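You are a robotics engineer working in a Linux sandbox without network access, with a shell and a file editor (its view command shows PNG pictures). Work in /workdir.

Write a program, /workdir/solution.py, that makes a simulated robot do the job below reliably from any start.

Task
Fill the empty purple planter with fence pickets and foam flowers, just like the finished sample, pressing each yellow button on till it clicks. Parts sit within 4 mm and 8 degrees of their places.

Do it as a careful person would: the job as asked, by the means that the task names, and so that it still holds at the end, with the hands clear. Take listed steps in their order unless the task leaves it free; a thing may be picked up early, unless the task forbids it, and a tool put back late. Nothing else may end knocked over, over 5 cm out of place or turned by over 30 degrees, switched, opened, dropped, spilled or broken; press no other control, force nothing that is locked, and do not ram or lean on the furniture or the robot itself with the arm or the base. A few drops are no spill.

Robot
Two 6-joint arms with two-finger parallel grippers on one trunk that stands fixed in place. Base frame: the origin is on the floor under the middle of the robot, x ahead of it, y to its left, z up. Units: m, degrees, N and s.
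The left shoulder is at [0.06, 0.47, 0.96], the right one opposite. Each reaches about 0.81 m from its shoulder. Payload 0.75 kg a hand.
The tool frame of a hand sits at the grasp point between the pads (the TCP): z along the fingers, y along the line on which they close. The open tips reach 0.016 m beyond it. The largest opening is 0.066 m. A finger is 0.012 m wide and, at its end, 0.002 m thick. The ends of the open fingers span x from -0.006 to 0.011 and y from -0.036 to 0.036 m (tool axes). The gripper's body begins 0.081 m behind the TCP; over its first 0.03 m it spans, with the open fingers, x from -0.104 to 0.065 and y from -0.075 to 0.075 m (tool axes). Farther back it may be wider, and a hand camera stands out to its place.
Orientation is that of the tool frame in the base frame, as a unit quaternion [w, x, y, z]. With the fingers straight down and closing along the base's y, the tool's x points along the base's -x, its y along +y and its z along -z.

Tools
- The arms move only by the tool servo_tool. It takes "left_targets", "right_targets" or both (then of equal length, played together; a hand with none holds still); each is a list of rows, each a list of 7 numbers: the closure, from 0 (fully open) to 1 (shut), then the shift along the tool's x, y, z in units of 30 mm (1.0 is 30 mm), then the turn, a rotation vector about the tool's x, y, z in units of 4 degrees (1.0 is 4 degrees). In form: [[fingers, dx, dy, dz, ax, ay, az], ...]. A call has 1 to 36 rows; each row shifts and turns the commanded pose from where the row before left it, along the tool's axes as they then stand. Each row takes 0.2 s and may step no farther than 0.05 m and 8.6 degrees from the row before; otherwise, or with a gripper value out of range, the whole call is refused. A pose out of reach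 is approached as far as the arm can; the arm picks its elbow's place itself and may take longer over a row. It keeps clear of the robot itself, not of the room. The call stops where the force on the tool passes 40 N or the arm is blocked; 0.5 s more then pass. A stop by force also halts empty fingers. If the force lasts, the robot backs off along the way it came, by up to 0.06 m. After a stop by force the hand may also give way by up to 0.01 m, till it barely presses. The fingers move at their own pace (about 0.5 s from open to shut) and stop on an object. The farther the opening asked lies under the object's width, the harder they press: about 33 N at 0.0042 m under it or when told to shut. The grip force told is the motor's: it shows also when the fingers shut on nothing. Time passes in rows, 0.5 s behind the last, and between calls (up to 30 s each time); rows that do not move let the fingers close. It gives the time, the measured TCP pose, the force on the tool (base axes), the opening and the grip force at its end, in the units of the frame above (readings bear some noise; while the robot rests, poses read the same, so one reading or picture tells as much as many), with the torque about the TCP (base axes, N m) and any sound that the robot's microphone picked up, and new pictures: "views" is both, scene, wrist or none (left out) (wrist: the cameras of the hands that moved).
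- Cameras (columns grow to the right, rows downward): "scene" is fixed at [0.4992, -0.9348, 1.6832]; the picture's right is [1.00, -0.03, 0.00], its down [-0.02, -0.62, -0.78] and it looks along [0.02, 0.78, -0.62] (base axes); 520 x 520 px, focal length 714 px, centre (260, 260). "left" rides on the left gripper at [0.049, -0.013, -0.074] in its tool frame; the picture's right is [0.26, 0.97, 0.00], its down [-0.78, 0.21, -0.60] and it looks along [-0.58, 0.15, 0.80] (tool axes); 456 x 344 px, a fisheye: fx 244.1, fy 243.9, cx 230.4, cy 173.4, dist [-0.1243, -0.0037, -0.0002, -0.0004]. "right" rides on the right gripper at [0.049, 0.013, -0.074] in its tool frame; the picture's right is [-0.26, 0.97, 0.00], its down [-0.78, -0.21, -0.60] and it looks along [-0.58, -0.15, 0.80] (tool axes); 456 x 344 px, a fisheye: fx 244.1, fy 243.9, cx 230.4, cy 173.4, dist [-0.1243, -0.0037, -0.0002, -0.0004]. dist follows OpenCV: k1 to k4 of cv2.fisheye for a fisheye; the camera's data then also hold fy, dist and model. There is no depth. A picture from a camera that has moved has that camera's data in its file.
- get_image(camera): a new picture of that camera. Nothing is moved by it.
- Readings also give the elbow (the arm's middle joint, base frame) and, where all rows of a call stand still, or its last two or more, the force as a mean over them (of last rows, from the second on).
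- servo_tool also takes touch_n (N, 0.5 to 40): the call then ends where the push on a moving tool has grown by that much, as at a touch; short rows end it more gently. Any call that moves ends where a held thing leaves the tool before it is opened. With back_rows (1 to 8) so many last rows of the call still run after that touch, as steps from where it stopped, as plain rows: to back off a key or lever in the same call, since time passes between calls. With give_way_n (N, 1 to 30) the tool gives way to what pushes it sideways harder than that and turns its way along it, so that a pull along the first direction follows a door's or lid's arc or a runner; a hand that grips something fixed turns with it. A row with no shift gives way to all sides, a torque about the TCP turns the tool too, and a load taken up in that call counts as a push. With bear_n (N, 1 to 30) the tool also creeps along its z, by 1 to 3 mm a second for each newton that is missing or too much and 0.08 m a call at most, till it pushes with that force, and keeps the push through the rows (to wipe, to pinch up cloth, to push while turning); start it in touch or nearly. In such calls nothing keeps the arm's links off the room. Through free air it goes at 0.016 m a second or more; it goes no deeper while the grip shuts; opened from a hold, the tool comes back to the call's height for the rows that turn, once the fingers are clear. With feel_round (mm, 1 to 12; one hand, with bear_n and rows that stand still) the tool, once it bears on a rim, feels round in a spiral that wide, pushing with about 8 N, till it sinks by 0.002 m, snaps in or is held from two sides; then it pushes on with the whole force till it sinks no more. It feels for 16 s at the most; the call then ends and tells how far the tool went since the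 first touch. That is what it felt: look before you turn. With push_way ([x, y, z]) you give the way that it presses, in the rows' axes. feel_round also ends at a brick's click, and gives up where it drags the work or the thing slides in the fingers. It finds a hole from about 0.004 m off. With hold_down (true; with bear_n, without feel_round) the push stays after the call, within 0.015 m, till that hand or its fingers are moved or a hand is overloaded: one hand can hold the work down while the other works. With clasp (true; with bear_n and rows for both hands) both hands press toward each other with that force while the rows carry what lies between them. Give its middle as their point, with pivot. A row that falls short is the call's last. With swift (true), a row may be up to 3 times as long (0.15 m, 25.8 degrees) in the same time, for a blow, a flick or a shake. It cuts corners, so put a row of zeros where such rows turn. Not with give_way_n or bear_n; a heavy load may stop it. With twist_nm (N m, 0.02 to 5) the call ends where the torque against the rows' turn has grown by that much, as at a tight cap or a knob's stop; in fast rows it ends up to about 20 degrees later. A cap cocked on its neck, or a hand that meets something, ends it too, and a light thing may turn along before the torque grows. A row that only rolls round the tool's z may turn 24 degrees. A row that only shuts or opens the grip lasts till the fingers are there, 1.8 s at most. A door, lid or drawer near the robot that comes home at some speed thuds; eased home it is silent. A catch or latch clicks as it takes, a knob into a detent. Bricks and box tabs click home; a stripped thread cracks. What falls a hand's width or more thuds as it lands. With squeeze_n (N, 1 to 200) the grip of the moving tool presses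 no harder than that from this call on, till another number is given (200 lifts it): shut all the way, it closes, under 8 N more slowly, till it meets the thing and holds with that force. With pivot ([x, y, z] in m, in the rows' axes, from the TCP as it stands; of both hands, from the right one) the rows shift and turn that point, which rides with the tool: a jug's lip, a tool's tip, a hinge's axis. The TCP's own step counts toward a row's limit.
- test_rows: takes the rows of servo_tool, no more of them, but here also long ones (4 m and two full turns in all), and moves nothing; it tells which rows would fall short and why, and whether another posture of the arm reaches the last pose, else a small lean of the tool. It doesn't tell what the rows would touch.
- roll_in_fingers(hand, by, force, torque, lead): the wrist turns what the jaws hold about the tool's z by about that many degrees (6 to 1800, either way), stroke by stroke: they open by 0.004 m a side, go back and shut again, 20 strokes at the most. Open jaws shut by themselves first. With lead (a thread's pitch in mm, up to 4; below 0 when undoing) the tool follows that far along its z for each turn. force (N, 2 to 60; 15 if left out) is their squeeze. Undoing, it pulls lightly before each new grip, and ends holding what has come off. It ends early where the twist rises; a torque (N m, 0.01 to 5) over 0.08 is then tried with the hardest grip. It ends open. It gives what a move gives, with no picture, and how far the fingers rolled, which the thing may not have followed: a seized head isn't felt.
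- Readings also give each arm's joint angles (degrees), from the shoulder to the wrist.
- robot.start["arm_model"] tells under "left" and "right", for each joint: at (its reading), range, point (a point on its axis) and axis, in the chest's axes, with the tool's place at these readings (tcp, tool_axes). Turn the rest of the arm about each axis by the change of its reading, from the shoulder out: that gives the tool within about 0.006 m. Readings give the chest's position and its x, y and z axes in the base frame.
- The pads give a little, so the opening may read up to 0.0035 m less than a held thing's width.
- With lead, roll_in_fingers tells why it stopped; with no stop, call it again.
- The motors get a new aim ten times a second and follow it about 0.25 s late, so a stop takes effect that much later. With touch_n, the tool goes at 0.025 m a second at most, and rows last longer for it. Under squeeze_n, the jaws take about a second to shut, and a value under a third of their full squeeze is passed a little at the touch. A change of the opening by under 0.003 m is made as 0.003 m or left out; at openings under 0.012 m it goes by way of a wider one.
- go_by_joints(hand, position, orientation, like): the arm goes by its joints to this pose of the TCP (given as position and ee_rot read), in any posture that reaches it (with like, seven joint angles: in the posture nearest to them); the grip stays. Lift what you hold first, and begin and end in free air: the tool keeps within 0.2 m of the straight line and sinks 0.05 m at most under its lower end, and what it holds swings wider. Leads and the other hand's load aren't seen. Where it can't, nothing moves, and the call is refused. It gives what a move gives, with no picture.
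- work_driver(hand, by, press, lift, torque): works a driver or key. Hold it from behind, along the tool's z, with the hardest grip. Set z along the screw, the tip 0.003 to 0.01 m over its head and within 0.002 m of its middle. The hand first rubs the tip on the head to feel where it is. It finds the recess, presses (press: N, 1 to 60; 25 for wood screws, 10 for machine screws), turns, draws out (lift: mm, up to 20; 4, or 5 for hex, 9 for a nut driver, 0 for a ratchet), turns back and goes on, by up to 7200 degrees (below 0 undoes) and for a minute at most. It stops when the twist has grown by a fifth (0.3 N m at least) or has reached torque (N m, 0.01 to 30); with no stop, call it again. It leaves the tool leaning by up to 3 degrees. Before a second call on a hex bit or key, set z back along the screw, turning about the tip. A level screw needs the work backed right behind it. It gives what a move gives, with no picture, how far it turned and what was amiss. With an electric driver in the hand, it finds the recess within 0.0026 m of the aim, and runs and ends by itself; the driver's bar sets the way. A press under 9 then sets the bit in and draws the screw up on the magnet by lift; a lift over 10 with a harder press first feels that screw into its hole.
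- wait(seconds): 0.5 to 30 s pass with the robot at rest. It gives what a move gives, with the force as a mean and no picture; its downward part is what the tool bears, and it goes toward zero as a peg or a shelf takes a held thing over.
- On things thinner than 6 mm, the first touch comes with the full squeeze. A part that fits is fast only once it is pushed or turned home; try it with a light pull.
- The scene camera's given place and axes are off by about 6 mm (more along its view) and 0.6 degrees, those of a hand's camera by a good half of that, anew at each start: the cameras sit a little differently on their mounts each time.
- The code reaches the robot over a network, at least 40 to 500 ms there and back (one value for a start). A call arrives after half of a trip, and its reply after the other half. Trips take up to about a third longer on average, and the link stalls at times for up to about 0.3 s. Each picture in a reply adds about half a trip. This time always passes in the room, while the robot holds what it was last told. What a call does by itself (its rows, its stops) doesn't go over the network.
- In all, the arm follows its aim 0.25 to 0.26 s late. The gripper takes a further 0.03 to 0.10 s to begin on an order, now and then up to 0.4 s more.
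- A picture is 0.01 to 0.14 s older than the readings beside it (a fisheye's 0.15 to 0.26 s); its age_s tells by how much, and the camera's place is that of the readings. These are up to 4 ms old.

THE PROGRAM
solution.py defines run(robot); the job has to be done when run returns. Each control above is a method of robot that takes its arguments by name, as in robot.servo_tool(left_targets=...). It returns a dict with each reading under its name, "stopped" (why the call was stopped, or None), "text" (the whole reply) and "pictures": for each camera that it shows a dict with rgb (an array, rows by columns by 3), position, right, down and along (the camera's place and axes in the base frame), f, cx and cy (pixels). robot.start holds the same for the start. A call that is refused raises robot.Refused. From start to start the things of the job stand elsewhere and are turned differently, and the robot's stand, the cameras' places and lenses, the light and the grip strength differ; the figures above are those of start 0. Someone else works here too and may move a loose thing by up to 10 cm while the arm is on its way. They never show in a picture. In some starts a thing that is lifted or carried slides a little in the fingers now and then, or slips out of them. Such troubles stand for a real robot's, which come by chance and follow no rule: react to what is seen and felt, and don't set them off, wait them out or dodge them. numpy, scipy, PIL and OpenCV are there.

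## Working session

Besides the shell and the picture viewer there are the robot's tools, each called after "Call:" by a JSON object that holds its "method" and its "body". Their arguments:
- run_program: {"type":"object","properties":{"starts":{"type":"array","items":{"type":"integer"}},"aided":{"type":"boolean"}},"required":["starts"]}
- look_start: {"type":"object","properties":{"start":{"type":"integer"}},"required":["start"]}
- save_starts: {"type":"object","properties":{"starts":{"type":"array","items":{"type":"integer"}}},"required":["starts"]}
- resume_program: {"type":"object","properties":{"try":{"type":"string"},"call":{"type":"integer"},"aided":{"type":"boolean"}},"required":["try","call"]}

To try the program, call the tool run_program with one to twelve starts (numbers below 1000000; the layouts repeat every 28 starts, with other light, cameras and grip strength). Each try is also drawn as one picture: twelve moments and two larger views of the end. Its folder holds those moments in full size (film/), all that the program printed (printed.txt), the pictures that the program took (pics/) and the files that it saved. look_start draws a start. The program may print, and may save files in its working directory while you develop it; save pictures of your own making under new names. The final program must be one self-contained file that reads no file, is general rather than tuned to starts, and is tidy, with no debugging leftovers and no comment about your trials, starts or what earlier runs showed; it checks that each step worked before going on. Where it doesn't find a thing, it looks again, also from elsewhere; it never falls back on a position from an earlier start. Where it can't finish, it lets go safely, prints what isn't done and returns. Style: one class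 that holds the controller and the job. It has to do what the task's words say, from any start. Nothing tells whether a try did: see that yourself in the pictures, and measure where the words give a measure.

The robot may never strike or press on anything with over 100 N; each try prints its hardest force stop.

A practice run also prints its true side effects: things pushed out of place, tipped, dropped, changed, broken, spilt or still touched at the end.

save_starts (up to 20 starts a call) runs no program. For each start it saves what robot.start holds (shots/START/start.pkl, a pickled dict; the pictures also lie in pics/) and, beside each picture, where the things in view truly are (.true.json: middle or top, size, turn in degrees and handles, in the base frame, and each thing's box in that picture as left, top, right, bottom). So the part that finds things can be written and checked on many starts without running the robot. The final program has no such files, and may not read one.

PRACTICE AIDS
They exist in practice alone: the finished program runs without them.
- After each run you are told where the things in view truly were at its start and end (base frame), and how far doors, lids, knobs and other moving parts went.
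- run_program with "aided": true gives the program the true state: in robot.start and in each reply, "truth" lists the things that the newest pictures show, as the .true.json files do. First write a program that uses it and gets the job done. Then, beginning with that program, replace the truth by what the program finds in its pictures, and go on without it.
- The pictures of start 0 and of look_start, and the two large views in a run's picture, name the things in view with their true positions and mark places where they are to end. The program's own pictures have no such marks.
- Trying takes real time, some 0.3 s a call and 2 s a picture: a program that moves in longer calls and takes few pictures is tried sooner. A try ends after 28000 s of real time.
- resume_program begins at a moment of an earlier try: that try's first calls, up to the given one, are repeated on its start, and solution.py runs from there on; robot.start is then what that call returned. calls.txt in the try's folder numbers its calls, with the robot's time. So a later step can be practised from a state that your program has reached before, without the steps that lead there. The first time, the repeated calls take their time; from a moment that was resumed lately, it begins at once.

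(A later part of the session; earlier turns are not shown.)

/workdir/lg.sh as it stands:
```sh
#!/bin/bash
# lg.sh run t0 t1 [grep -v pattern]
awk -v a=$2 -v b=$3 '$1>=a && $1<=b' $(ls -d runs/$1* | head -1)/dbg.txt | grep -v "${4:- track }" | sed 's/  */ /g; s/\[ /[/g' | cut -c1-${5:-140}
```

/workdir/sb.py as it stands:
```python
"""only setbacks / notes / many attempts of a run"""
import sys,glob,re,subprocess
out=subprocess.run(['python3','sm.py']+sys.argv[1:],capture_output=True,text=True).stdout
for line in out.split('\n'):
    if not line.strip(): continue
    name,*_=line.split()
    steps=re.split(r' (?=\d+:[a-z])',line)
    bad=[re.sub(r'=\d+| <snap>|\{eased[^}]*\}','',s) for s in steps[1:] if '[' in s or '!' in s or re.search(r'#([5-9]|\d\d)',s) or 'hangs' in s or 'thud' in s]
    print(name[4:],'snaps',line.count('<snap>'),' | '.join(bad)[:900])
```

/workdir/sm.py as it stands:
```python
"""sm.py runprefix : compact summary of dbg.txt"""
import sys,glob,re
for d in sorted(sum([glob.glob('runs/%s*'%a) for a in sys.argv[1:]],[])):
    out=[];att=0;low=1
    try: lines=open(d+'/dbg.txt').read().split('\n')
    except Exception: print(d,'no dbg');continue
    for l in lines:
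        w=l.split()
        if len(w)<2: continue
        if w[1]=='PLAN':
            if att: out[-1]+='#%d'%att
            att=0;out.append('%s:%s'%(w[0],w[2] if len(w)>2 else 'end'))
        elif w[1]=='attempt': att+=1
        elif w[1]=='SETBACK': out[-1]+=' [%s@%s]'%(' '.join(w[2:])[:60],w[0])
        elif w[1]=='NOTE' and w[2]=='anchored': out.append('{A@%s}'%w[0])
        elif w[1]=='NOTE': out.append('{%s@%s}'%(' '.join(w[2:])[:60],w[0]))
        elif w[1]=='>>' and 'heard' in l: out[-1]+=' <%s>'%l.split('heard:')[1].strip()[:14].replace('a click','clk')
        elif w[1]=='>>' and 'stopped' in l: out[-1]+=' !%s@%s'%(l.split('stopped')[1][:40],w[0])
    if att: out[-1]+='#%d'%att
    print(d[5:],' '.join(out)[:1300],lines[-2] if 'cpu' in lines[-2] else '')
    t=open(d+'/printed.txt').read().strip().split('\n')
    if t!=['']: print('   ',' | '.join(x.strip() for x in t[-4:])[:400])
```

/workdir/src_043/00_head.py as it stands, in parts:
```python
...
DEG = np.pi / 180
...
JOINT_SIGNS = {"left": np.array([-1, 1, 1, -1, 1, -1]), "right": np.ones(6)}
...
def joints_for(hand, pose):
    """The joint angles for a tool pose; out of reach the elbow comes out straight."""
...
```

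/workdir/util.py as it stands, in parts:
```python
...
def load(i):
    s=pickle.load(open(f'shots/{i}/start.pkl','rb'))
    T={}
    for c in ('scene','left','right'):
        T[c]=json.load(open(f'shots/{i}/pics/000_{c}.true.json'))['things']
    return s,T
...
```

```bash
cd /workdir; python3 sb.py 048
```

```text
start300 snaps 3 620:pbl-55:L36/42 <thud stopped i> [the pink blossom is not where it should be@652] | 676:pbl-55:L36/42 {bears [ 0.48 -7.62 16.97] [ 11.7 -22.6 24.1]@704} [the fingers don't get to the pink blossom@704] | 704:pbl-55:L36/42 {bears [-1.96 -6.58 13.42] [ 10.5 -29. 20.9]@719} [the fingers don't get to the pink blossom@720]
ack: snaps 0 
start301 snaps 3 
start302 snaps 3 294:tpi+22:R48/20  ! in row 1 (right hand): the held thing l@370 [the tall picket is not where it should be@370]#2
ack: snaps 0 
start303 snaps 3 
start304 snaps 3 539:pbl-55:L25/42 [the pink blossom is not where it should be@549]
ack: snaps 0 
start305 snaps 3 
start306 snaps 3 613:pbl-55:L25/42 [the pink blossom is not where it should be@652] | 683:pbl-55:L31/42 ! in row 4 (left hand): the held thing le@722 [the pink blossom is not where it should be@722]
ack: snaps 0 
start307 snaps 3 1086:bbu+0:L36/17 [the button is not where it should be@1111] {attitude 0 [0.93 0.78 0.93]@1164}
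ack: snaps 0 
start308 snaps 3 
start309 snaps 3 
start310 snaps 3 
start311 snaps 3 399:tst+0:R42/8#10 | 962:obl+0:L0/42 [the orange blossom is not where it should be@971]
ack: snaps 0 
```

```bash
cd /workdir; ./lg.sh 048_start300 620 760 | cut -c1-200 | head -70
```

```text
620 locate 464 short picket *0.93/59/0.0 0.88/59/0.0 [0.62 0.44 0. -0.27 -1.5 2.11]
620 PLAN pbl-55:L36/42=13 tpi-22:R56/20=21 bbu+55:L0/17=10 bbu-55:L18/17=11 obl+0:L10/42=10 bbu+0:L18/17=11
634 locate 468 pink blossom *1.00/47/0.0 1.00/47/0.0 [3.26 0.53 0.32 -0.16 0.06 0.39]
637 locate 470 pink blossom *0.90/111/0.0 0.89/111/0.0 [1.25 0.63 -1.15 0.13 0.09 0.22]
641 locate 475 pink blossom *0.90/116/0.0 0.90/116/0.0 [0.01 -0.14 -0.17 -0.1 0.04 -0.18]
642 at grasp 0.6
645 opening 36.3
647 locate 479 pink blossom held *0.75/87/0.0 0.76/88/0.0 0.76/88/0.0 [0.04 -0.2 0.21 -0.96 -0.43 0.17]
647 spin 3 2.41
652 >> heard: thud stopped in row 17 (left hand): the held thing left the tool; the commanded pose is now the measured one
652 LOST pink blossom
652 SETBACK the pink blossom is not where it should be
676 propped pink blossom [444.95 -28.86 786. ] [447.53 -26.02 779.76] [-0.02 0.75 0.66]
676 propped pink blossom [462.95 -28.86 777. ] [464.58 -28.32 777.68] [0.04 0.99 0.12]
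676 propped pink blossom [435.95 -28.86 804. ] [435.51 -31.66 803.46] [0.41 0.85 0.34]
676 propped pink blossom [447.95 -22.86 765. ] [447.96 -25.97 770.56] [0.11 0.86 0.5 ]
676 propped pink blossom [456.95 -34.86 801. ] [455.69 -36.97 799.2 ] [0.06 0.91 0.4 ]
676 table pink blossom 448.0 -24.0 0.5404667
676 locate 492 pink blossom 0.31/45/0.0 0.36/45/0.0 [4.93 2.02 -0.01 -0.01 -0.05 8.44]
676 locate 492 pink blossom 0.27/44/0.0 0.37/41/0.0 [2.47 -2.58 0.08 -0.02 -0.02 -2.99]
676 locate 492 pink blossom 0.20/51/0.0 0.39/49/0.0 [2.230e+00 -5.500e-01 -3.000e-02 -2.000e-02 -1.000e-02 -1.157e+01]
676 locate 492 pink blossom 0.24/46/0.0 0.33/45/0.0 [-0.31 -1.38 -0.01 0.03 -0.01 1.74]
676 locate 492 pink blossom 0.22/49/0.0 0.30/47/0.0 [0.4 -2.11 -0.06 -0.04 0.05 0.55]
676 search pink blossom [448. -24. 764.] 0 24.4
676 locate 492 pink blossom 0.00/6/0.0 0.00/6/0.0 [0. 0. 0. 0. 0. 0.]
676 locate 492 pink blossom 0.00/37/0.0 0.00/37/0.0 [0. 0. 0. 0. 0. 0.]
676 locate 492 pink blossom 0.00/53/0.0 0.00/53/0.0 [0. 0. 0. 0. 0. 0.]
676 locate 492 pink blossom 0.00/38/0.0 0.00/38/0.0 [0. 0. 0. 0. 0. 0.]
676 locate 492 pink blossom 0.00/43/0.0 0.00/43/0.0 [0. 0. 0. 0. 0. 0.]
676 search pink blossom [482.13 30.62 856. ] 0 77.68
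676 locate 492 pink blossom *0.76/46/0.0 0.76/46/0.0 [-0.34 1.66 -0.42 -0.65 -0.05 0.27]
676 locate 492 pink blossom *0.87/39/0.0 0.87/39/0.0 [-1.3 -0.67 -0.04 0.07 0.68 0.13]
676 locate 492 pink blossom *0.82/45/0.0 0.52/46/0.0 [0.75 -0.11 0.42 0.33 -0.09 -0.52]
676 locate 492 pink blossom *0.75/36/0.0 0.75/36/0.0 [-0.45 -0.68 0.28 0.71 -0.08 0.02]
676 locate 492 pink blossom *0.79/39/0.0 0.79/39/0.0 [1.12 -0.37 -0.25 -0.62 -0.6 -0.46]
676 search pink blossom [447.34 -26.17 779.74] 102.5 24.23
676 locate 492 pink blossom 0.30/37/0.0 0.28/36/0.0 [0.72 -2.62 0.2 -0.34 -2.61 0.07]
676 locate 492 pink blossom 0.44/32/0.0 0.45/33/0.0 [-0.07 0.01 0.04 -0.51 0.21 -1.48]
676 locate 492 pink blossom *0.69/26/0.0 0.38/26/0.0 [-0.19 1.04 0.03 -0.25 -0.08 0.16]
676 locate 492 pink blossom 0.19/31/0.0 0.21/33/0.0 [-0.37 -0.44 -0.24 2.04 -1.63 1.55]
676 locate 492 pink blossom 0.24/33/0.0 0.24/34/0.0 [-4.42 -2.5 -0.42 3.1 0.74 -1.1 ]
676 search pink blossom [464.38 -27.28 777.69] 10.2 41.1
676 locate 492 pink blossom 0.32/41/0.0 0.44/41/0.0 [0.15 0.39 -0.23 0.38 -2.94 1.55]
676 locate 492 pink blossom 0.36/36/0.0 0.36/36/0.0 [0.22 0.16 0.01 -0.01 -0.36 0.9 ]
676 locate 492 pink blossom 0.37/43/0.0 0.43/42/0.0 [-0.96 0.49 -0.44 4.16 0.12 -0.13]
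676 locate 492 pink blossom 0.23/39/0.0 0.21/39/0.0 [-2.51 2.81 0.07 -1.15 -1.37 2.38]
676 locate 492 pink blossom 0.24/38/0.0 0.26/39/0.0 [1.59 -0.27 -0.13 0.79 -0.35 -0.43]
676 search pink blossom [435.51 -31.66 803.46] 0 16.52
676 locate 492 pink blossom 0.39/41/0.0 0.48/42/0.0 [3.45 -2.2 0.7 -1.55 2.26 5.52]
676 locate 492 pink blossom 0.42/36/0.0 *0.61/36/0.0 [4.96 -0.37 0.79 -0.75 -1.19 8.23]
676 locate 492 pink blossom 0.51/41/0.0 0.57/42/0.0 [-0.21 -0.9 -0.03 -0.35 1.29 4.37]
676 locate 492 pink blossom *0.68/34/0.0 0.42/33/0.0 [-0.35 0.28 0.05 -0.35 2.25 -3.72]
676 locate 492 pink blossom 0.54/35/0.0 0.54/37/0.0 [2.21 -2.39 0.03 -3.72 -2.15 5.31]
676 search pink blossom [452.34 -26. 771.34] 24.0 29.04
676 locate 492 pink blossom 0.24/42/0.0 0.24/42/0.0 [0.39 1.69 -0.23 -3.37 0.53 -2.82]
676 locate 492 pink blossom 0.38/37/0.0 0.26/35/0.0 [-1.17 -0.46 -0.31 3.65 -0.34 1.07]
676 locate 492 pink blossom 0.33/43/0.0 0.33/43/0.0 [-0.22 0.91 -0.13 1.75 0.93 1.07]
676 locate 492 pink blossom 0.44/34/0.0 0.43/30/0.0 [2.26 -4.15 -0.61 3.73 -2.05 3.25]
676 locate 492 pink blossom 0.38/39/0.0 0.28/36/0.0 [-0.37 -3.17 -0.21 0.14 -0.7 1.56]
676 search pink blossom [455.69 -36.97 799.2 ] 0 36.06
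676 FOUND pink blossom [447.34 -26.17 779.74] 48.78 None 69.77
676 PLAN pbl-55:L36/42=133 tpi-22:R56/20=21 bbu-55:L18/17=11 bbu+55:L0/17=10 obl+0:L10/42=10 bbu+0:L18/17=11
696 locate 496 pink blossom *0.71/49/0.0 0.52/50/0.0 [0.02 -0.34 0.25 -0.13 0.29 -0.04]
700 locate 498 pink blossom *0.58/84/0.0 0.58/84/0.0 [0.09 -0.27 1.07 0.15 -0.78 0.11]
702 locate 501 pink blossom *0.69/97/0.0 0.52/96/0.0 [0.13 0.08 -0.57 0.37 0.38 0.11]
704 NOTE bears [0.48 -7.62 16.97] [11.7 -22.6 24.1]
704 at grasp 18.6
704 SETBACK the fingers don't get to the pink blossom
704 PLAN pbl-55:L36/42=136 tpi-22:R56/20=21 bbu-55:L18/17=11 bbu+55:L0/17=10 obl+0:L10/42=10 bbu+0:L18/17=11
709 locate 506 pink blossom *0.82/50/0.0 0.51/51/0.0 [0.01 -0.02 0.14 -0.89 -0.03 -0.2 ]
```

```bash
cd /workdir; cat tr.py | head -30; cat show.py | head -20
```

```text
"""tr.py run t0 t1 words : truth of matching things at pictures, readings at moves"""
from dev import *
run=sorted(glob.glob('runs/%s*'%sys.argv[1]))[0];t0,t1=float(sys.argv[2]),float(sys.argv[3]);W=sys.argv[4].split(',')
L=pickle.load(open(run+'/log.pkl','rb'))
for n,o in enumerate(L):
    if not t0<=o['t']<=t1: continue
    h=o['hand']
    if 'view_pose' in o: print(n,'%.0f'%o['t'],'PIC',*[(t['name'].split()[0][:2]+t['name'].split()[-1][:2],[int(round(c*1e3)) for c in t['centre']],t.get('yaw'),t.get('tilt')) for t in o.get('truth',[]) if any(w in t['name'] for w in W)])
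    elif len(sys.argv)<6: print(n,'%.0f'%o['t'],np.round(np.array(o[h+'_position'])*1e3,1),np.round(o[h+'_force']),o[h+'_opening'],(o['stopped'] or '')[:60])
"""show.py run t0 t1 [c=cols s=scale o=overlay cam=lrs n=count crop=x0,y0,x1,y1 i=log indices f=1 (fits)]"""
from dev import *
run=sorted(glob.glob('runs/%s*'%sys.argv[1]))[0];t0,t1=float(sys.argv[2]),float(sys.argv[3])
opt=dict(a.split('=') for a in sys.argv[4:])
L=pickle.load(open(run+'/log.pkl','rb'));ims=[];lab=[]
for n,o in enumerate(L):
    if 'view_pose' not in o or not t0<=o['t']<=t1: continue
    if 'i' in opt and str(n) not in opt['i'].split(','): continue
    c=o['camera']
    if c[0] not in opt.get('cam','lrs'): continue
    p=o['pictures'][c]
    v=Record(camera=c,rgb=p['rgb'].astype(np.float32),focal=np.array([p['f'],p.get('fy',p['f'])]),centre=np.array([p['cx'],p['cy']]),dist=p.get('dist') if c!='scene' else None,pose=o['view_pose'])
    its=[]
    if opt.get('o','1')=='1': its=list(o['parts'])+list(o['racks'])
    if opt.get('o','1')=='2': its=list(o['fits'])
    crop=[float(x) for x in opt['crop'].split(',')] if 'crop' in opt else None
    ims.append(draw(v,its,int(opt.get('s',1)),crop=crop));lab.append('%d t%.0f'%(n,o['t']))
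k=int(opt.get('every',1));ims=ims[::k][:int(opt.get('n',12))];lab=lab[::k]
util.montage(ims,int(opt.get('c',4)),'v/a.png',labels=lab);print(len(ims))
```

```bash
cd /workdir; ./lg.sh 048_start302 294 400 | grep -vE "^[0-9]+ (locate|search|propped|table) " | cut -c1-170 | head -40; echo ----; ./lg.sh 048_start306 613 760 | grep -vE "^[0-9]+ (search|propped|table) " | grep -vE "^(676|682|683|74[0-9]|75[0-9]) locate" | cut -c1-170 | head -40; echo ---; ./lg.sh 048_start307 1086 1115 | cut -c1-170 | head -20
```

```text
294 PLAN tpi+22:R48/20=17 spi-67:R0/20>h-67=31 sst+55:L25/4=11 mst-55:L36/4=13 rbl+55:L18/42=11 pbl-55:L0/42=10 tst+0:R42/8=16 obl+0:L36/42=
309 at grasp 0.69
310 opening 19.2
310 NOTE eased 4.0
314 spin 0 2.93
319 spin 0 2.91
326 attempt 0 0.38 0.0 [-0. -0. 0.]
327 probe [-0.08 1.01 1.34] off 0.75 step 2.0 force 0.0 [-8.2 -14.7 3.2]
328 probe [0.62 -0.01 1.12] off 0.56 step 0.0 force 0.0 [-12.6 -21.2 2.6]
328 probe [0.67 0.79 2.09] off 0.55 step 0.0 force 0.0 [-8.8 -16.9 1. ]
329 probe [0.02 0.91 1.66] off 0.58 step 0.0 force 0.0 [-2.2 -3.3 -0.5]
330 probe [-0.23 -0. 1.34] off 0.46 step 0.0 force 0.0 [-10.1 -19. 0.1]
331 probe [0.21 0.79 2.88] off 0.21 step 0.0 force 0.0 [-11.5 -20.8 0.9]
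332 probe [0.84 0.31 2.51] off 0.60 step 2.0 force 1.0 [7.7 15.8 0.6]
332 probe [0.38 -0.54 1.12] off 0.81 step 2.0 force 0.4 [11.7 20.3 -0.9]
333 probe [0.29 -0.45 1.12] off 0.70 step 0.0 force 0.4 [0.3 -0.5 0.8]
334 probe [0.36 0.11 1.93] off 0.32 step 0.0 force 0.4 [-10. -18.9 0.1]
335 probe [0.88 1.37 4.03] off 0.67 step 0.0 force 0.4 [-11.8 -21.7 0. ]
336 probe [0.56 0.94 3.76] off 0.21 step 0.0 force 0.4 [-5.3 -10.8 -1.7]
336 probe [-0.13 -0.73 1.08] off 0.97 step 2.0 force 0.0 [12.7 23.1 -1.6]
337 probe [-0.74 -0.46 0.93] off 1.05 step 0.0 force 0.0 [-10.4 -18. -1.4]
338 probe [0.5 1.71 1.16] off 1.47 step 2.0 force 1.4 [5.8 13.1 3.6]
339 probe [0.92 1.8 1.08] off 1.72 step 2.0 force 2.7 [9.7 20.5 3.6]
339 probe [0.31 1.14 1.02] off 0.92 step 2.0 force 3.9 [2.1 4.7 -2.8]
339 contact False [0.45 1.13 1.37] -0.77 -0.94
344 attempt 1 0.86 1.67 [0. -0. 0.]
345 probe [0.35 2.64 5.04] off 1.58 step 2.0 force 0.6 [5.9 12.2 1.7]
346 probe [1.46 0.2 3.75] off 1.20 step 2.0 force 0.5 [2.9 6.6 -3.4]
347 probe [0.86 1.03 3.88] off 0.48 step 0.0 force 0.5 [9.1 17.7 -2.3]
348 probe [0.82 0.88 3.69] off 0.42 step 0.0 force 0.5 [5.5 10.3 -3.1]
348 probe [0.17 0.56 3.3 ] off 0.23 step 0.0 force 0.5 [4.3 7.7 -4.9]
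349 probe [0.07 -0.53 2.08] off 0.96 step 2.0 force 0.5 [11.9 21.9 -5. ]
350 probe [1.21 1.17 5.15] off 0.65 step 0.0 force 0.5 [-9.2 -15.8 -1.2]
351 probe [0.85 0.35 3.63] off 0.60 step 2.0 force 0.3 [10. 17.6 -2.4]
352 probe [-0.02 0.67 3.39] off 0.39 step 0.0 force 0.3 [2.5 4.1 -2.4]
352 probe [-0.21 1.22 3.72] off 0.77 step 0.0 force 0.3 [3. 5.1 -0.6]
353 probe [-0.21 1.29 3.82] off 0.80 step 0.0 force 0.3 [-1. -1.2 -0.4]
354 probe [0.91 0.79 3.92] off 0.47 step 0.0 force 0.3 [6. 10.5 -1.2]
355 probe [0.56 0.58 3.57] off 0.23 step 0.0 force 0.3 [-2.6 -5.5 -1.4]
355 probe [-0.4 -0.74 1.52] off 1.17 step 2.0 force 0.0 [10.5 19.2 -3.1]
----
613 locate 376 short stem *1.00/30/0.0 1.00/30/0.0 [0.06 -0.05 0.02 -0.72 0.07 0.03]
613 PLAN pbl-55:L25/42=11 rbl+55:R10/42=11 tst+0:R25/4=11 bbu-55:L10/17=10 bbu+55:R10/17=10 obl+0:L31/42=12 bbu+0:L25/17=11
628 locate 380 pink blossom *0.98/51/0.0 0.98/51/0.0 [3.48 0.44 0.13 -0.08 0.12 0.27]
633 locate 382 pink blossom *0.88/111/0.0 0.88/111/0.0 [-0.15 -0.13 0.53 -0.2 0.03 0.1 ]
640 locate 388 pink blossom *0.60/120/0.0 0.11/103/0.0 [0.45 -0.16 -0.34 0.08 -0.11 -0.2 ]
645 at grasp 0.34
650 opening 0.0
652 locate 395 pink blossom held 0.11/57/0.0 0.12/57/0.0 0.25/87/0.0 [-0.08 0.06 -0.14 -0.12 -0.26 -0.1 ]
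652 LOST pink blossom
652 SETBACK the pink blossom is not where it should be
683 FOUND pink blossom [393.05 -79.63 763.79] 0.39 None 157.23
683 PLAN pbl-55:L31/42=12 rbl+55:R10/42=11 tst+0:R25/4=11 bbu-55:L10/17=10 bbu+55:R10/17=10 obl+0:L31/42=12 bbu+0:L25/17=11
704 locate 411 pink blossom *0.98/48/0.0 0.98/48/0.0 [0.55 0.3 -0.06 -0.01 0.14 -0.24]
708 locate 413 pink blossom *0.84/110/0.0 0.84/110/0.0 [-0.37 0.05 0.81 0.06 0.42 -0.08]
712 locate 416 pink blossom *0.70/115/0.0 0.70/115/0.0 [0.13 -0.36 -0.17 0.02 -0.22 -0.04]
716 at grasp 0.63
719 opening 36.3
722 >> stopped in row 4 (left hand): the held thing left the tool; the commanded pose is now the measured one
722 LOST pink blossom
722 SETBACK the pink blossom is not where it should be
752 FOUND pink blossom [391.88 -81.01 764.28] 0.35 None 162.06
752 PLAN pbl-55:L36/42=13 rbl+55:R10/42=11 tst+0:R25/4=11 bbu-55:L10/17=10 bbu+55:R10/17=10 obl+0:L31/42=12 bbu+0:L25/17=11
---
1086 locate 784 orange blossom *0.91/112/0.0 0.91/112/0.0 [0.13 0.75 -0.82 -0.33 -0.32 -0.09]
1086 PLAN bbu+0:L36/17=36
1096 locate 787 button *0.94/16/0.0 0.94/16/0.0 [4.46 1.64 -0.3 0.02 0. 0. ]
1100 locate 789 button *1.00/43/0.7 1.00/43/0.7 [2.16 1.7 0.86 -0.28 0.05 0. ]
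1103 locate 792 button *0.71/42/0.0 0.71/42/0.0 [-0.14 0.57 -0.23 0.04 -0.03 -0. ]
1107 at grasp 0.74
1109 opening 0.0
1111 locate 799 button held 0.00/30/0.0 0.00/30/0.0 0.02/42/0.0 [0. 0. 0. 0. 0. 0.]
1111 LOST button
1111 SETBACK the button is not where it should be
```

```bash
cd /workdir; python3 show.py 048_start306 625 800 cam=l o=1 c=4 n=12 i=380,382,388,395,411,413,416,420; cp v/a.png v/a1.png; python3 tr.py 048_start306 625 725 blossom | cut -c1-220 | head -50
```

```text
7
379 628 [341.1 -55.7 939.4] [-8. 20. -2.] 0.0548 
380 628 PIC ('fobl', [397, -82, 764], -179.0, 0) ('fobl', [379, 67, 764], -36.0, 0) ('fobl', [286, 27, 764], 2.0, 0)
381 633 [394.2 -80.9 802.7] [ 2. -4.  5.] 0.0548 
382 633 PIC ('fobl', [397, -82, 764], -179.0, 0) ('fobl', [379, 67, 764], -36.0, 0)
383 635 [395.1 -84.6 805.2] [ 0. -2.  3.] 0.0548 
384 636 [393.2 -81.  799.2] [  8. -17.  -2.] 0.0548 
385 637 [393.7 -81.3 800.5] [-7. 15. -1.] 0.0548 
386 638 [394.8 -83.6 804.5] [-8. 19.  0.] 0.0548 
387 640 [394.  -81.9 783.5] [-1.  2.  4.] 0.0548 
388 640 PIC ('fobl', [397, -82, 764], -179.0, 0) ('fobl', [379, 67, 764], -36.0, 0)
389 642 [395.5 -83.6 782.7] [-12.  22.   3.] 0.0548 
390 643 [395.6 -84.2 781.5] [-11.  23.   3.] 0.0548 
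391 644 [395.1 -83.2 780.9] [-8. 17.  1.] 0.0548 
392 645 [394.7 -83.1 782.1] [-8. 18. -0.] 0.0548 
393 650 [392.9 -87.8 787.2] [  4. -10.   4.] 0.0 
394 652 [394.1 -86.8 813.8] [-1.  3. -7.] 0.0 
395 652 PIC ('fobl', [397, -77, 764], -179.0, 0) ('fobl', [379, 67, 764], -36.0, 0)
396 655 [ 340.1 -541.8 1081. ] [ 6. -1.  3.] 0.066 
397 662 [ 338.7  549.4 1078.7] [11.  2.  4.] 0.0 
398 668 [326.7 -32.4 957.3] [ -9. -15.  -3.] 0.066 
399 668 PIC ('fobl', [397, -77, 764], -179.0, 0) ('fobl', [379, 67, 764], -36.0, 0) ('fobl', [286, 27, 764], 2.0, 0)
400 672 [ 295.9 -105.1  960.6] [ 8. 15.  2.] 0.066 
401 672 PIC ('fobl', [397, -77, 764], -179.0, 0) ('fobl', [379, 67, 764], -36.0, 0) ('fobl', [286, 27, 764], 2.0, 0)
402 676 [393.7 -81.7 961.5] [-12. -14.  -4.] 0.066 
403 676 PIC ('fobl', [397, -77, 764], -179.0, 0) ('fobl', [379, 67, 764], -36.0, 0) ('fobl', [286, 27, 764], 2.0, 0)
404 679 [ 375.6 -180.9  962.4] [12. 12.  0.] 0.066 
405 679 PIC ('fobl', [397, -77, 764], -179.0, 0) ('fobl', [379, 67, 764], -36.0, 0)
406 683 [ 448.1 -149.3  959.2] [-14. -11.  -5.] 0.066 
407 683 PIC ('fobl', [397, -77, 764], -179.0, 0) ('fobl', [379, 67, 764], -36.0, 0) ('fobl', [286, 27, 764], 2.0, 0)
408 692 [ 336.1  549.3 1079.3] [4. 2. 0.] 0.0554 
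409 698 [ 343.5 -543.8 1077.7] [12. -2.  4.] 0.066 
410 704 [319.  -41.4 939.9] [-4. 13. -0.] 0.0554 
411 704 PIC ('fobl', [397, -77, 764], -179.0, 0) ('fobl', [379, 67, 764], -36.0, 0) ('fobl', [286, 27, 764], 2.0, 0)
412 708 [393.3 -75.9 803.1] [ 2. -5.  4.] 0.0554 
413 708 PIC ('fobl', [397, -77, 764], -179.0, 0) ('fobl', [379, 67, 764], -36.0, 0) ('fobl', [286, 27, 764], 2.0, 0)
414 710 [393.4 -78.9 804.5] [-10.  20.   2.] 0.0554 
415 712 [392.5 -79.3 786.4] [ 2. -5.  5.] 0.0554 
416 712 PIC ('fobl', [397, -77, 764], -179.0, 0) ('fobl', [379, 67, 764], -36.0, 0) ('fobl', [286, 27, 764], 2.0, 0)
417 714 [392.5 -78.8 781.1] [ 1. -2.  5.] 0.0554 
418 715 [392.8 -78.5 780.9] [-10.  19.   4.] 0.0554 
419 716 [393.7 -78.5 782.1] [-9. 19.  3.] 0.0554 
420 719 [394.8 -79.9 785.3] [-4.  8.  4.] 0.0363 
421 722 [395.4 -79.9 803.1] [ 0. -2. -0.] 0.0102 stopped in row 4 (left hand): the held thing left the tool; 
422 723 [ 340.7 -544.1 1077.9] [ 2. -2.  3.] 0.066 
```

View /workdir/v/a1.png

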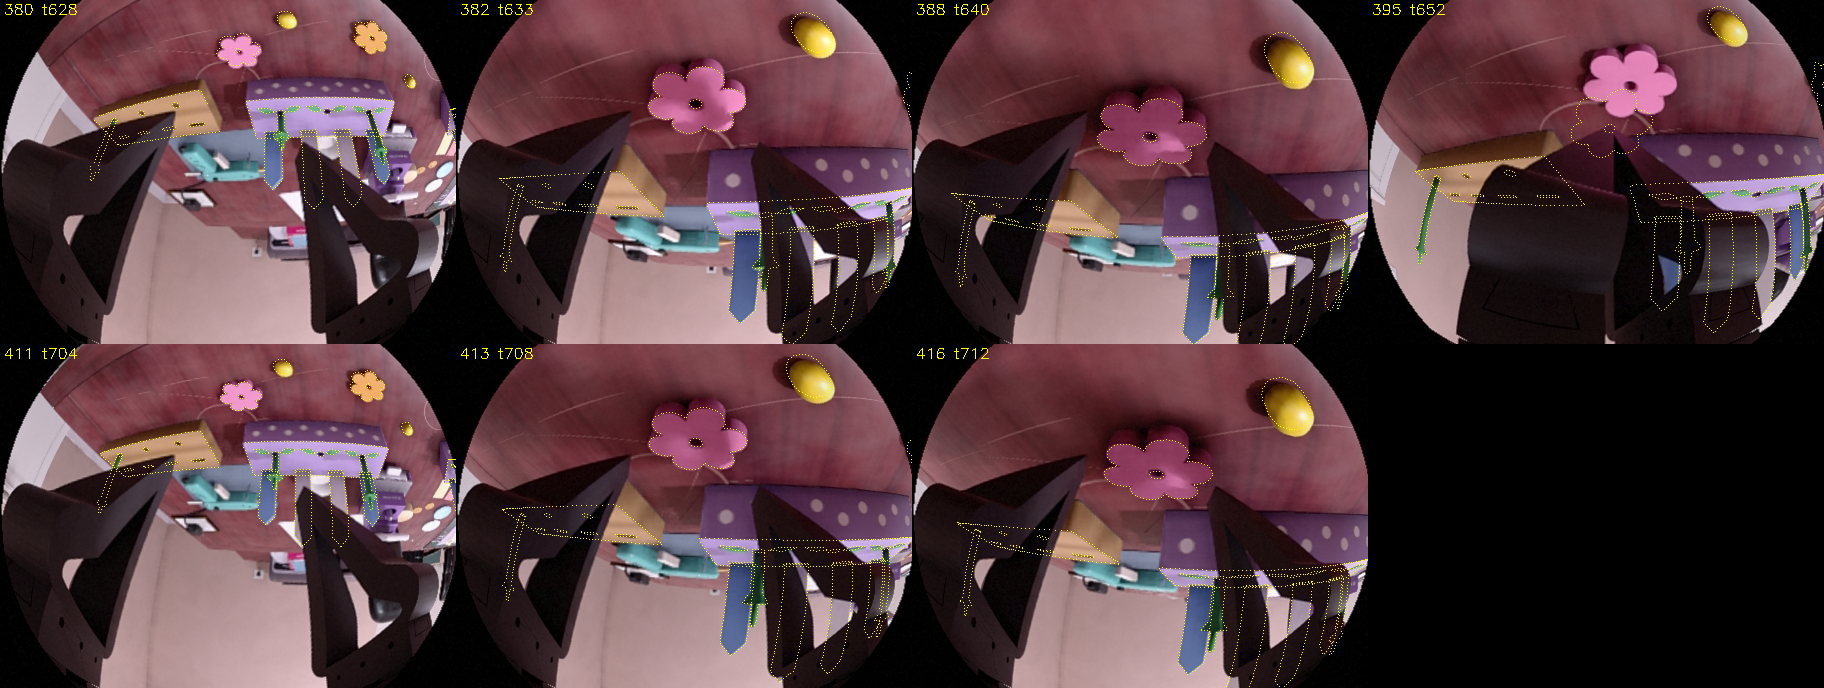

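```bash
cd /workdir; python3 lj.py 048_start306 640 652 | cut -c1-220; python3 lj.py 048_start306 712 722 | cut -c1-220;  python3 lj.py 048_start307 1103 1111 | cut -c1-220; cat lj.py; python3 - <<'E'
import pickle
L=pickle.load(open('/workdir/runs/048_start306/log.pkl','rb'))
print({k:(v if not isinstance(v,(list,dict)) or len(str(v))<200 else '...') for k,v in L[393].items() if k not in('pictures','truth')})
E
```

```text
389 642 l [396 -84 783] cmd [396 -82 778] z [ 0.38 -0.2  -0.9 ] q [-63  60  47  18  52 -43] cq [-63  61  48  18  52 -43] op 55 [-12  22   3]
390 643 l [396 -84 782] cmd [393 -84 777] z [ 0.38 -0.2  -0.9 ] q [-63  61  47  18  53 -43] cq [-63  61  48  18  52 -43] op 55 [-11  23   3]
391 644 l [395 -83 781] cmd [393 -84 781] z [ 0.38 -0.19 -0.91] q [-63  61  47  18  53 -43] cq [-63  61  47  18  53 -43] op 55 [-8 17  1]
392 645 l [395 -83 782] cmd [393 -85 783] z [ 0.38 -0.19 -0.91] q [-63  61  47  18  53 -43] cq [-63  61  47  18  53 -43] op 55 [-8 18  0]
393 650 l [393 -88 787] cmd [393 -85 783] z [ 0.38 -0.2  -0.9 ] q [-64  61  46  18  54 -43] cq [-63  61  47  18  53 -43] op 0 [  4 -10   4]
415 712 l [392 -79 786] cmd [391 -76 776] z [ 0.45 -0.26 -0.85] q [-64  55  60  26  41 -50] cq [-64  56  60  26  41 -51] op 55 [ 2 -5  5]
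417 714 l [392 -79 781] cmd [392 -76 771] z [ 0.45 -0.26 -0.85] q [-64  56  60  26  41 -51] cq [-64  56  60  27  40 -51] op 55 [ 1 -2  5]
418 715 l [393 -78 781] cmd [394 -78 776] z [ 0.45 -0.26 -0.86] q [-64  56  59  26  41 -50] cq [-64  56  59  26  41 -51] op 55 [-10  19   4]
419 716 l [394 -78 782] cmd [393 -79 778] z [ 0.45 -0.25 -0.86] q [-64  56  59  26  42 -50] cq [-64  56  59  26  42 -50] op 55 [-9 19  3]
420 719 l [395 -80 785] cmd [393 -79 778] z [ 0.45 -0.25 -0.86] q [-64  56  58  26  43 -50] cq [-64  56  59  26  42 -50] op 36 [-4  8  4]
421 722 l [395 -80 803] cmd [397 -85 834] z [ 0.45 -0.25 -0.86] q [-64  54  57  25  45 -49] cq [-64  52  57  25  45 -49] op 10 [ 0 -2  0]
791 1103 l [503  76 778] cmd [505  78 776] z [-0.28 -0.5  -0.82] q [-30  63  46 -37  73 100] cq [-30  64  46 -37  73 100] op 30 [-21  11   5]
793 1104 l [507  75 782] cmd [509  78 779] z [-0.27 -0.51 -0.82] q [-30  64  44 -37  74 100] cq [-30  65  43 -37  75 100] op 30 [-22  12   3]
794 1105 l [507  75 780] cmd [505  76 778] z [-0.27 -0.51 -0.82] q [-30  64  44 -37  74 100] cq [-30  64  45 -37  74 100] op 30 [ 7 -4  2]
795 1106 l [505  76 777] cmd [505  76 780] z [-0.28 -0.51 -0.82] q [-30  64  45 -37  74 100] cq [-30  64  45 -37  74 100] op 30 [14 -8 -1]
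796 1107 l [505  76 780] cmd [507  76 782] z [-0.28 -0.51 -0.82] q [-30  64  44 -37  74 100] cq [-30  64  44 -37  74  99] op 30 [-18   9   2]
797 1109 l [508  75 785] cmd [507  76 782] z [-0.27 -0.51 -0.82] q [-30  64  43 -37  75  99] cq [-30  64  44 -37  74  99] op 0 [-22  13   3]
798 1111 l [508  74 811] cmd [514  72 836] z [-0.28 -0.51 -0.82] q [-30  62  42 -36  77  97] cq [-30  59  43 -36  77  97] op 0 [-1  0 -8]
"""lj.py run t0 t1 [every]: joints and poses"""
from dev import *
run=sorted(glob.glob('runs/%s*'%sys.argv[1]))[0];t0,t1=float(sys.argv[2]),float(sys.argv[3])
L=pickle.load(open(run+'/log.pkl','rb'));k=0
for n,o in enumerate(L):
    if t0<=o['t']<=t1 and 'view_pose' not in o:
        k+=1
        if k%int((sys.argv+[1])[4]): continue
        h=o['hand'];p=PlanterJob.read_pose(o,h);c=o['command']
        q=np.delete(o[h+'_joint angles'],2)*JOINT_SIGNS[h]
        print(n,'%.0f'%o['t'],h[0],np.round(p[:3,3]).astype(int),'cmd',np.round(c[:3,3]).astype(int),'z',p[:3,2],'q',np.round(q).astype(int),'cq',np.round(joints_for(h,c)/DEG).astype(int),'op %.0f'%(o[h+'_opening']*1e3),np.round(o[h+'_force']).astype(int))
{'stopped': None, 'text': "t: 650.3\nleft_position: [0.3929, -0.0878, 0.7872]\nleft_ee_rot: [0.214, 0.246, 0.944, -0.05]\nleft_force: [4.1, -9.7, 4.0]\nleft_mean force: [-0.16, 0.05, 2.92]\nleft_wrist_torque: [0.22, 0.22, 0.13]\nleft_opening: 0.0\nleft_finger_force: 10.7\nleft_joint angles: [63.6, 60.8, 0.0, 46.0, -18.2, 53.6, 42.8]\nleft_elbow: [0.189, 0.2087, 1.0539]\nright_position: [0.3399, -0.5422, 1.081]\nright_ee_rot: [0.018, 0.135, 0.991, 0.007]\nright_force: [3.9, 0.0, -0.2]\nright_mean force: [4.47, -1.0, 0.1]\nright_wrist_torque: [-0.04, -0.03, -0.02]\nright_opening: 0.0172\nright_finger_force: 0.0\nright_joint angles: [-15.2, -14.4, 0.0, 101.6,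 1.1, 91.0, 0.3]\nright_elbow: [0.0439, -0.4662, 1.265]\nleft joints allow a turn about the tool's z of: [210.0, -130.0]\nchest position: [-0.0003, 0.0, 0.96]\nchest axes: [[1.0, 0.0, 0.0001], [0.0, 1.0, 0.0], [-0.0001, 0.0, 1.0]]", 't': 650.3, 'left_position': [0.3929, -0.0878, 0.7872], 'left_ee_rot': [0.214, 0.246, 0.944, -0.05], 'left_force': [4.1, -9.7, 4.0], 'left_mean force': [-0.16, 0.05, 2.92], 'left_wrist_torque': [0.22, 0.22, 0.13], 'left_opening': 0.0, 'left_finger_force': 10.7, 'left_joint angles': [63.6, 60.8, 0.0, 46.0, -18.2, 53.6, 42.8], 'left_elbow': [0.189, 0.2087, 1.0539], 'right_position': [0.3399, -0.5422, 1.081], 'right_ee_rot': [0.018, 0.135, 0.991, 0.007], 'right_force': [3.9, 0.0, -0.2], 'right_mean force': [4.47, -1.0, 0.1], 'right_wrist_torque': [-0.04, -0.03, -0.02], 'right_opening': 0.0172, 'right_finger_force': 0.0, 'right_joint angles': [-15.2, -14.4, 0.0, 101.6, 1.1, 91.0, 0.3], 'right_elbow': [0.0439, -0.4662, 1.265], "left joints allow a turn about the tool's z of": [210.0, -130.0], 'chest position': [-0.0003, 0.0, 0.96], 'chest axes': [[1.0, 0.0, 0.0001], [0.0, 1.0, 0.0], [-0.0001, 0.0, 1.0]], 'hand': 'left', 'command': array([[-7.90815479e-01,  4.83456743e-01,  3.75340455e-01,
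         3.92990086e+02],
       [ 4.42245225e-01,  8.75295650e-01, -1.95644283e-01,
        -8.46978602e+01],
       [-4.23119415e-01,  1.12739964e-02, -9.06003784e-01,
         7.82565648e+02],
       [ 0.00000000e+00,  0.00000000e+00,  0.00000000e+00,
         1.00000000e+00]]), 'sense': array([-1.        ,  0.63086267, -1.        , -0.82332793,  1.        ,
        0.24459225]), 'options': {'squeeze_n': 6}, 'state': array([ 1.41296291e-03, -2.50786791e-03,  4.71079745e-03, -1.75359690e-02,
       -2.16468005e-03,  1.43793464e-02, -1.65746023e-03,  2.92425767e-03,
       -3.61984544e-03, -6.28142823e-03,  2.89139736e-02, -2.62816119e-02,
        3.34389370e-05,  1.50808069e-07,  1.56095928e-07, -8.20103602e-05,
       -8.44485861e-06, -5.36345812e-05, -2.38852324e-13, -2.93105080e-13,
        1.66521099e-11, -9.86577004e-05,  7.83490592e-07, -1.93879241e-10,
        9.70653384e-01, -2.83657816e+00,  1.05744626e+00, -2.63616173e-03,
       -8.27391803e-03,  6.04277134e-04,  3.57098392e+00,  3.67579218e-01,
       -2.13084364e+00, -1.46328327e-03, -8.80518226e-03,  6.41683380e-04,
        0.00000000e+00,  0.00000000e+00,  0.00000000e+00,  0.00000000e+00,
        0.00000000e+00,  0.00000000e+00,  4.78269115e+02,  1.54490128e+00,
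       -1.59582850e+00,  4.64867680e+02, -2.32614741e+02, -1.58009155e+00,
        4.41926293e+02,  3.18713697e+02, -1.19224023e+00])}
```

```bash
cd /workdir; cat > g1.py <<'E'
from dev import *
rows=[]
for run in sorted(glob.glob('runs/04[0128]_start*')):
    try: L=pickle.load(open(run+'/log.pkl','rb'))
    except Exception as e: continue
    last={}
    for n,o in enumerate(L):
        if 'view_pose' in o: continue
        h=o['hand']
        p=np.array(o[h+'_position'])*1e3;q=np.delete(o[h+'_joint angles'],2)*JOINT_SIGNS[h]
        if h in last and 'squeeze_n' in o.get('options',{}):
            P,Q,op,m=last[h]
            lead=joints_for(h,o['command'])/DEG-Q
            rows.append((run[5:],n,o['t'],h,op,o[h+'_opening']*1e3,p-P,q-Q,Q,lead,o['options']['squeeze_n'],P))
        last[h]=p,q,o[h+'_opening']*1e3,n
pickle.dump(rows,open('g1.pkl','wb'))
E
PYTHONPATH=.:$PYTHONPATH python3 g1.py; python3 - <<'E'
import pickle,numpy as np
np.set_printoptions(precision=1,suppress=True,linewidth=200)
R=pickle.load(open('/workdir/g1.pkl','rb'))
for name,sel in (('blossom',lambda r:r[10]==6),('button',lambda r:r[10]!=6 and r[11][2]<800 and 27<r[4]<32),('stick',lambda r:r[10]!=6 and r[11][2]>800)):
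    S=[r for r in R if sel(r)];dz=np.array([r[6][2] for r in S]);d=np.array([np.linalg.norm(r[6]) for r in S])
    print(name,len(S),'dz pct',np.percentile(dz,[0,10,50,90,97,100]),'|d|',np.percentile(d,[50,90,97,100]))
    for r in sorted(S,key=lambda r:-r[6][2])[:9]: print('  ',r[0],r[1],r[3][0],'op %.0f>%.0f'%(r[4],r[5]),r[6],'dq',r[7],'q',r[8].round(),'lead',r[9])
E
```

```text
blossom 155 dz pct [-3.2 -1.6  0.   1.2  2.6  5.1] |d| [1.4 2.7 3.3 7.2]
   048_start306 393 l op 55>0 [-1.8 -4.7  5.1] dq [-0.3 -0.2 -0.6  0.   0.2  0.1] q [-63.  61.  47.  18.  53. -43.] lead [-0.1 -0.4  0.5 -0.1 -0.5  0. ]
   041_start281 441 l op 55>37 [ 1.7 -2.6  4.4] dq [ 0.1  0.  -0.7 -0.5  0.1  0.2] q [-64.  60.  52.  -7.  34.  17.] lead [-0.  -0.3  0.4 -0.1 -0.8 -0.1]
   040_start267 405 r op 55>35 [0.9 1.5 3.6] dq [ 0.   0.  -0.7  0.3  0.5  0. ] q [ 66.  60.  48.   4.  45. -13.] lead [-0.1  0.6 -1.   0.3  0.7 -0.1]
   048_start306 420 l op 55>36 [ 1.1 -1.4  3.2] dq [ 0.   0.2 -0.9 -0.1  0.8  0.1] q [-64.  56.  59.  26.  42. -50.] lead [-0.   0.4 -0.1 -0.1 -0.1 -0.2]
   048_start300 528 l op 55>35 [ 0.7 -0.3  2.8] dq [ 0.   0.3 -1.3  0.2  1.   0. ] q [ -52.   65.   33.   -1.   74. -137.] lead [ 0.2  0.4 -0.2 -0.   0.3 -0. ]
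   042_start283 667 l op 54>36 [-0.9 -1.8  2.4] dq [-0.1  0.  -0.6 -0.2  0.4 -0.1] q [-66.  60.  50.   8.  49. -22.] lead [-0.1  0.  -0.4 -0.  -0.1 -0. ]
   042_start295 440 r op 55>35 [0.  2.2 2.3] dq [ 0.1  0.2 -0.7 -0.1  0.2  0.3] q [ 66.  60.  49.   5.  44. -12.] lead [ 0.3 -0.8 -1.   1.1  0.2  0.1]
   041_start271 444 l op 55>37 [ 0.3 -0.4  2.1] dq [ 0.   0.  -0.4  0.   0.5  0. ] q [-54.  52.  67. -24.  84. 140.] lead [ 0.1  0.2 -0.3 -0.1  0.3 -0. ]
   040_start264 622 r op 55>41 [0.2 0.9 1.6] dq [ 0.2 -0.1 -0.3 -1.3  0.2  1.4] q [48. 41. 78. 40. 26. 16.] lead [ 0.1 -1.5 -0.6 -1.5  0.5  1.3]
button 152 dz pct [-2.5 -1.  -0.2  0.8  1.6  5.4] |d| [0.9 1.8 2.8 5.9]
   048_start307 797 l op 30>0 [ 2.1 -0.9  5.4] dq [ 0.   0.  -1.2  0.2  0.8 -0.6] q [-30.  64.  44. -37.  74. 100.] lead [ 0.   0.1 -0.7  0.2  0.4 -0.1]
   041_start269 768 l op 31>0 [ 1.2 -2.5  4.4] dq [ 0.   0.  -0.7 -0.2  0.2  0.3] q [-59.  55.  60.  30.  46. -64.] lead [ 0.2  0.2 -0.2  0.3  0.1 -0. ]
   040_start266 889 l op 31>16 [ 1.1 -1.   2.3] dq [-0.1  0.  -0.5  0.   0.4 -0.1] q [-46.  49.  67.  -2.  64.  36.] lead [-0.3 -0.3  0.4 -0.4 -0.4 -0.4]
   041_start269 879 l op 30>16 [ 1.  -1.6  2.2] dq [ 0.   0.1 -0.6 -0.5  0.2  0.5] q [-60.  56.  63.  48.  41. -81.] lead [ 0.1  0.7 -0.4 -0.2 -0.  -0.1]
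   040_start261 731 l op 30>15 [-0.5 -2.1  1.8] dq [-0.2  0.  -0.6  0.   0.4 -0.2] q [-61.  50.  66.   4.  63.  -1.] lead [-0.2  0.5 -0.9 -0.4  0.2 -0.3]
   048_start305 698 r op 30>15 [1.4 0.3 1.4] dq [ 0.   0.  -0.3  0.1  0.3 -0.1] q [ 44.  36. 102. -55.  35. 104.] lead [-0.2 -0.  -0.4 -0.9  0.3  0.7]
   042_start295 670 l op 30>16 [ 0.9 -0.6  1.4] dq [ 0.   0.  -0.3 -0.6  0.4  0.5] q [-42.  36. 102.  52.  29. -96.] lead [-0.  -0.1 -0.7  0.7  0.6 -0.8]
   048_start307 526 l op 31>16 [1.9 0.6 1.4] dq [ 0.2  0.  -0.4  0.1  0.6 -0.1] q [-54.  32. 101.   4.  35. -11.] lead [ 0.2  0.6 -0.7 -0.2  0.4  0.1]
   041_start269 803 l op 30>15 [ 0.3 -0.6  1.3] dq [-0.1  0.   0.   0.8  0.  -0.7] q [-59.  54.  63.  35.  40. -64.] lead [-0.1 -0.5  0.4  0.6 -0.1 -0.4]
stick 449 dz pct [-2.5 -0.6  0.   0.8  1.6  7.9] |d| [0.6 1.6 2.1 8.1]
   040_start266 50 l op 33>19 [ 1.2 -1.5  7.9] dq [ 0.   0.1 -1.3 -0.2  0.7  0.7] q [-57.  65.  33.  41.  61. -76.] lead [ 0.  -0.6  0.1  0.  -0.1 -0.4]
   041_start276 331 l op 33>19 [ 0.8 -1.   4.2] dq [-0.1  0.  -0.7 -0.1  0.5  0.4] q [-62.  59.  45.  42.  59. -74.] lead [-0.  -0.6  0.6  0.3 -0.4 -0.3]
   042_start286 504 l op 34>19 [-0.5 -1.6  3. ] dq [-0.1  0.1 -0.5  0.1  0.4  0. ] q [-57.  59.  48.  54.  50. -80.] lead [-0.2 -0.5  0.4  0.3 -0.2 -0.3]
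   042_start289 404 l op 33>19 [ 0.7 -0.1  2.9] dq [ 0.1  0.  -0.7 -0.2  0.7  0.2] q [-51.  44.  57.   8.  78. -50.] lead [ 0.1 -0.1 -0.  -0.3  0.1  0.2]
   048_start310 313 l op 33>19 [ 0.6 -0.3  2.5] dq [ 0.   0.1 -0.5  0.   0.4  0.1] q [-51.  44.  57.   9.  70. -49.] lead [-0.1  0.3 -0.1  0.2 -0.2 -0.2]
   042_start294 525 l op 32>19 [ 1.  -0.2  2.3] dq [ 0.   0.  -0.4 -0.1  0.1  0.5] q [-59.  66.  36.  50.  62. -86.] lead [ 0.2 -0.9 -0.1 -0.3  0.1  0.2]
   040_start263 235 l op 17>3 [ 0.4 -0.8  2.1] dq [-0.1  0.3 -0.9  0.3  0.7 -0.2] q [-57.  52.  49.  -5.  47.   5.] lead [-0.   0.1  0.  -0.5 -0.3 -0. ]
   048_start305 146 l op 33>19 [ 0.9 -1.5  1.9] dq [ 0.   0.3 -1.  -0.1  0.5  0.2] q [-64.  55.  46.  26.  72. -76.] lead [ 0.2  0.3 -0.5 -0.1 -0.   0.3]
   040_start266 730 l op 33>19 [ 0.8 -0.8  1.8] dq [ 0.1  0.  -0.4 -0.4  0.   0.3] q [-58.  68.  30.  45.  65. -82.] lead [ 0.2 -0.8 -0.3 -0.2 -0.  -0.3]
```

```bash
cd /workdir; ./lg.sh 048_start302 356 440 | grep -vE "^[0-9]+ (locate|search|propped|table) " | cut -c1-170 | head -40; python3 tr.py 048_start302 310 400 "tall fence" x | cut -c1-200 | head -20
```

```text
356 probe [-0.32 0.21 2.57] off 0.67 step 0.0 force 0.0 [-7.4 -15.3 -1.4]
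357 probe [-0.28 0.26 0.4 ] off 0.37 step 2.0 force 0.0 [6.8 14.4 -0.2]
358 probe [0.04 0.16 -1.36] off 0.48 step 2.0 force 0.2 [5.8 12.6 1. ]
358 probe [0.55 0.39 -2.52] off 1.22 step 2.0 force 0.5 [5. 11.6 1.7]
359 probe [-0.05 -0.27 -4.87] off 0.92 step 2.0 force 0.0 [5.3 12. 1.3]
360 probe [0.09 -0.14 -4.83] off 1.09 step 2.0 force 1.3 [-0.6 -2.1 3.7]
361 probe [-0.15 0.23 -8.42] off 2.21 step 5.5 force 1.2 [4.7 10.7 3.8]
361 still -0.09 0.1
361 contact True [0.02 -0.3 -8.15] 0.07 0.29
362 probe [0.06 -0.04 -8.61] off 2.12 step 3.0 force 1.6 [-0.1 0.8 4.6]
363 probe [0.08 -0.03 -9.28] off 2.31 step 5.5 force 4.7 [-7.1 -11.5 6. ]
364 probe [0.95 0.59 -12.67] off 4.16 step 5.5 force 1.3 [6.7 15.7 6.2]
365 probe [1.24 0.91 -13.21] off 4.72 step 5.5 force 4.5 [8.8 18.5 7.8]
365 probe [0.56 0.27 -13.92] off 4.03 step 5.5 force 7.5 [12.4 22.7 8.1]
366 probe [0.86 0.51 -14.24] off 4.46 step 5.5 force 10.8 [9.6 19. 12.1]
367 probe [0.96 0.68 -14.51] off 4.73 step 5.5 force 14.2 [12. 20.7 13.6]
368 probe [0.88 0.98 -14.83] off 5.01 step 5.5 force 17.5 [14.4 24.6 13.4]
369 probe [0.76 0.23 -16.43] off 4.79 step 5.5 force 2.5 [14.4 24.8 14.4]
370 >> stopped in row 1 (right hand): the held thing left the tool; the commanded pose is now the measured one
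370 LOST tall picket
370 SETBACK the tall picket is not where it should be
388 refind 0.79 0.95 82 [0.66 -2.15 1.37]
397 FOUND tall picket [484.47 75.49 834.03] 0.18 22.5 94.37
397 PLAN spi-67:R10/20>h-67=31 mst-55:L36/4=13 sst+55:L25/4=11 rbl+55:L18/42=11 pbl-55:L0/42=10 tst+0:R42/8=16 obl+0:L36/42=13 bbu+0:L0/17=1
426 at grasp 0.83
428 opening 19.2
431 spin 0 0.11
435 spin 0 0.11
206 314 PIC ('tapi', [470, -56, 872], -91.0, 5) ('tapi', [474, 115, 834], -73.0, 0)
208 319 PIC ('tapi', [367, 37, 980], -74.0, 4) ('tapi', [474, 115, 834], -73.0, 0)
210 322 PIC ('tapi', [484, 70, 884], -74.0, 4) ('tapi', [474, 115, 834], -73.0, 0)
212 324 PIC ('tapi', [484, 70, 876], -74.0, 4) ('tapi', [474, 115, 834], -73.0, 0)
215 326 PIC ('tapi', [484, 73, 863], -74.0, 4) ('tapi', [474, 115, 834], -73.0, 0)
233 339 PIC ('tapi', [485, 73, 858], -74.0, 4) ('tapi', [474, 115, 834], -73.0, 0)
236 342 PIC ('tapi', [483, 72, 875], -74.0, 4) ('tapi', [474, 115, 834], -73.0, 0)
239 344 PIC ('tapi', [482, 71, 864], -73.0, 5) ('tapi', [474, 115, 834], -73.0, 0)
261 361 PIC ('tapi', [481, 68, 849], -73.0, 6) ('tapi', [474, 115, 834], -73.0, 0)
275 384 PIC ('tapi', [487, 71, 834], -73.0, 0) ('tapi', [474, 114, 834], -73.0, 0)
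277 388 PIC ('tapi', [487, 71, 834], -73.0, 0) ('tapi', [474, 114, 834], -73.0, 0)
279 391 PIC ('tapi', [487, 71, 834], -73.0, 0) ('tapi', [474, 114, 834], -73.0, 0)
281 394 PIC ('tapi', [487, 71, 834], -73.0, 0) ('tapi', [474, 114, 834], -73.0, 0)
283 397 PIC ('tapi', [487, 71, 834], -73.0, 0) ('tapi', [474, 114, 834], -73.0, 0)
```

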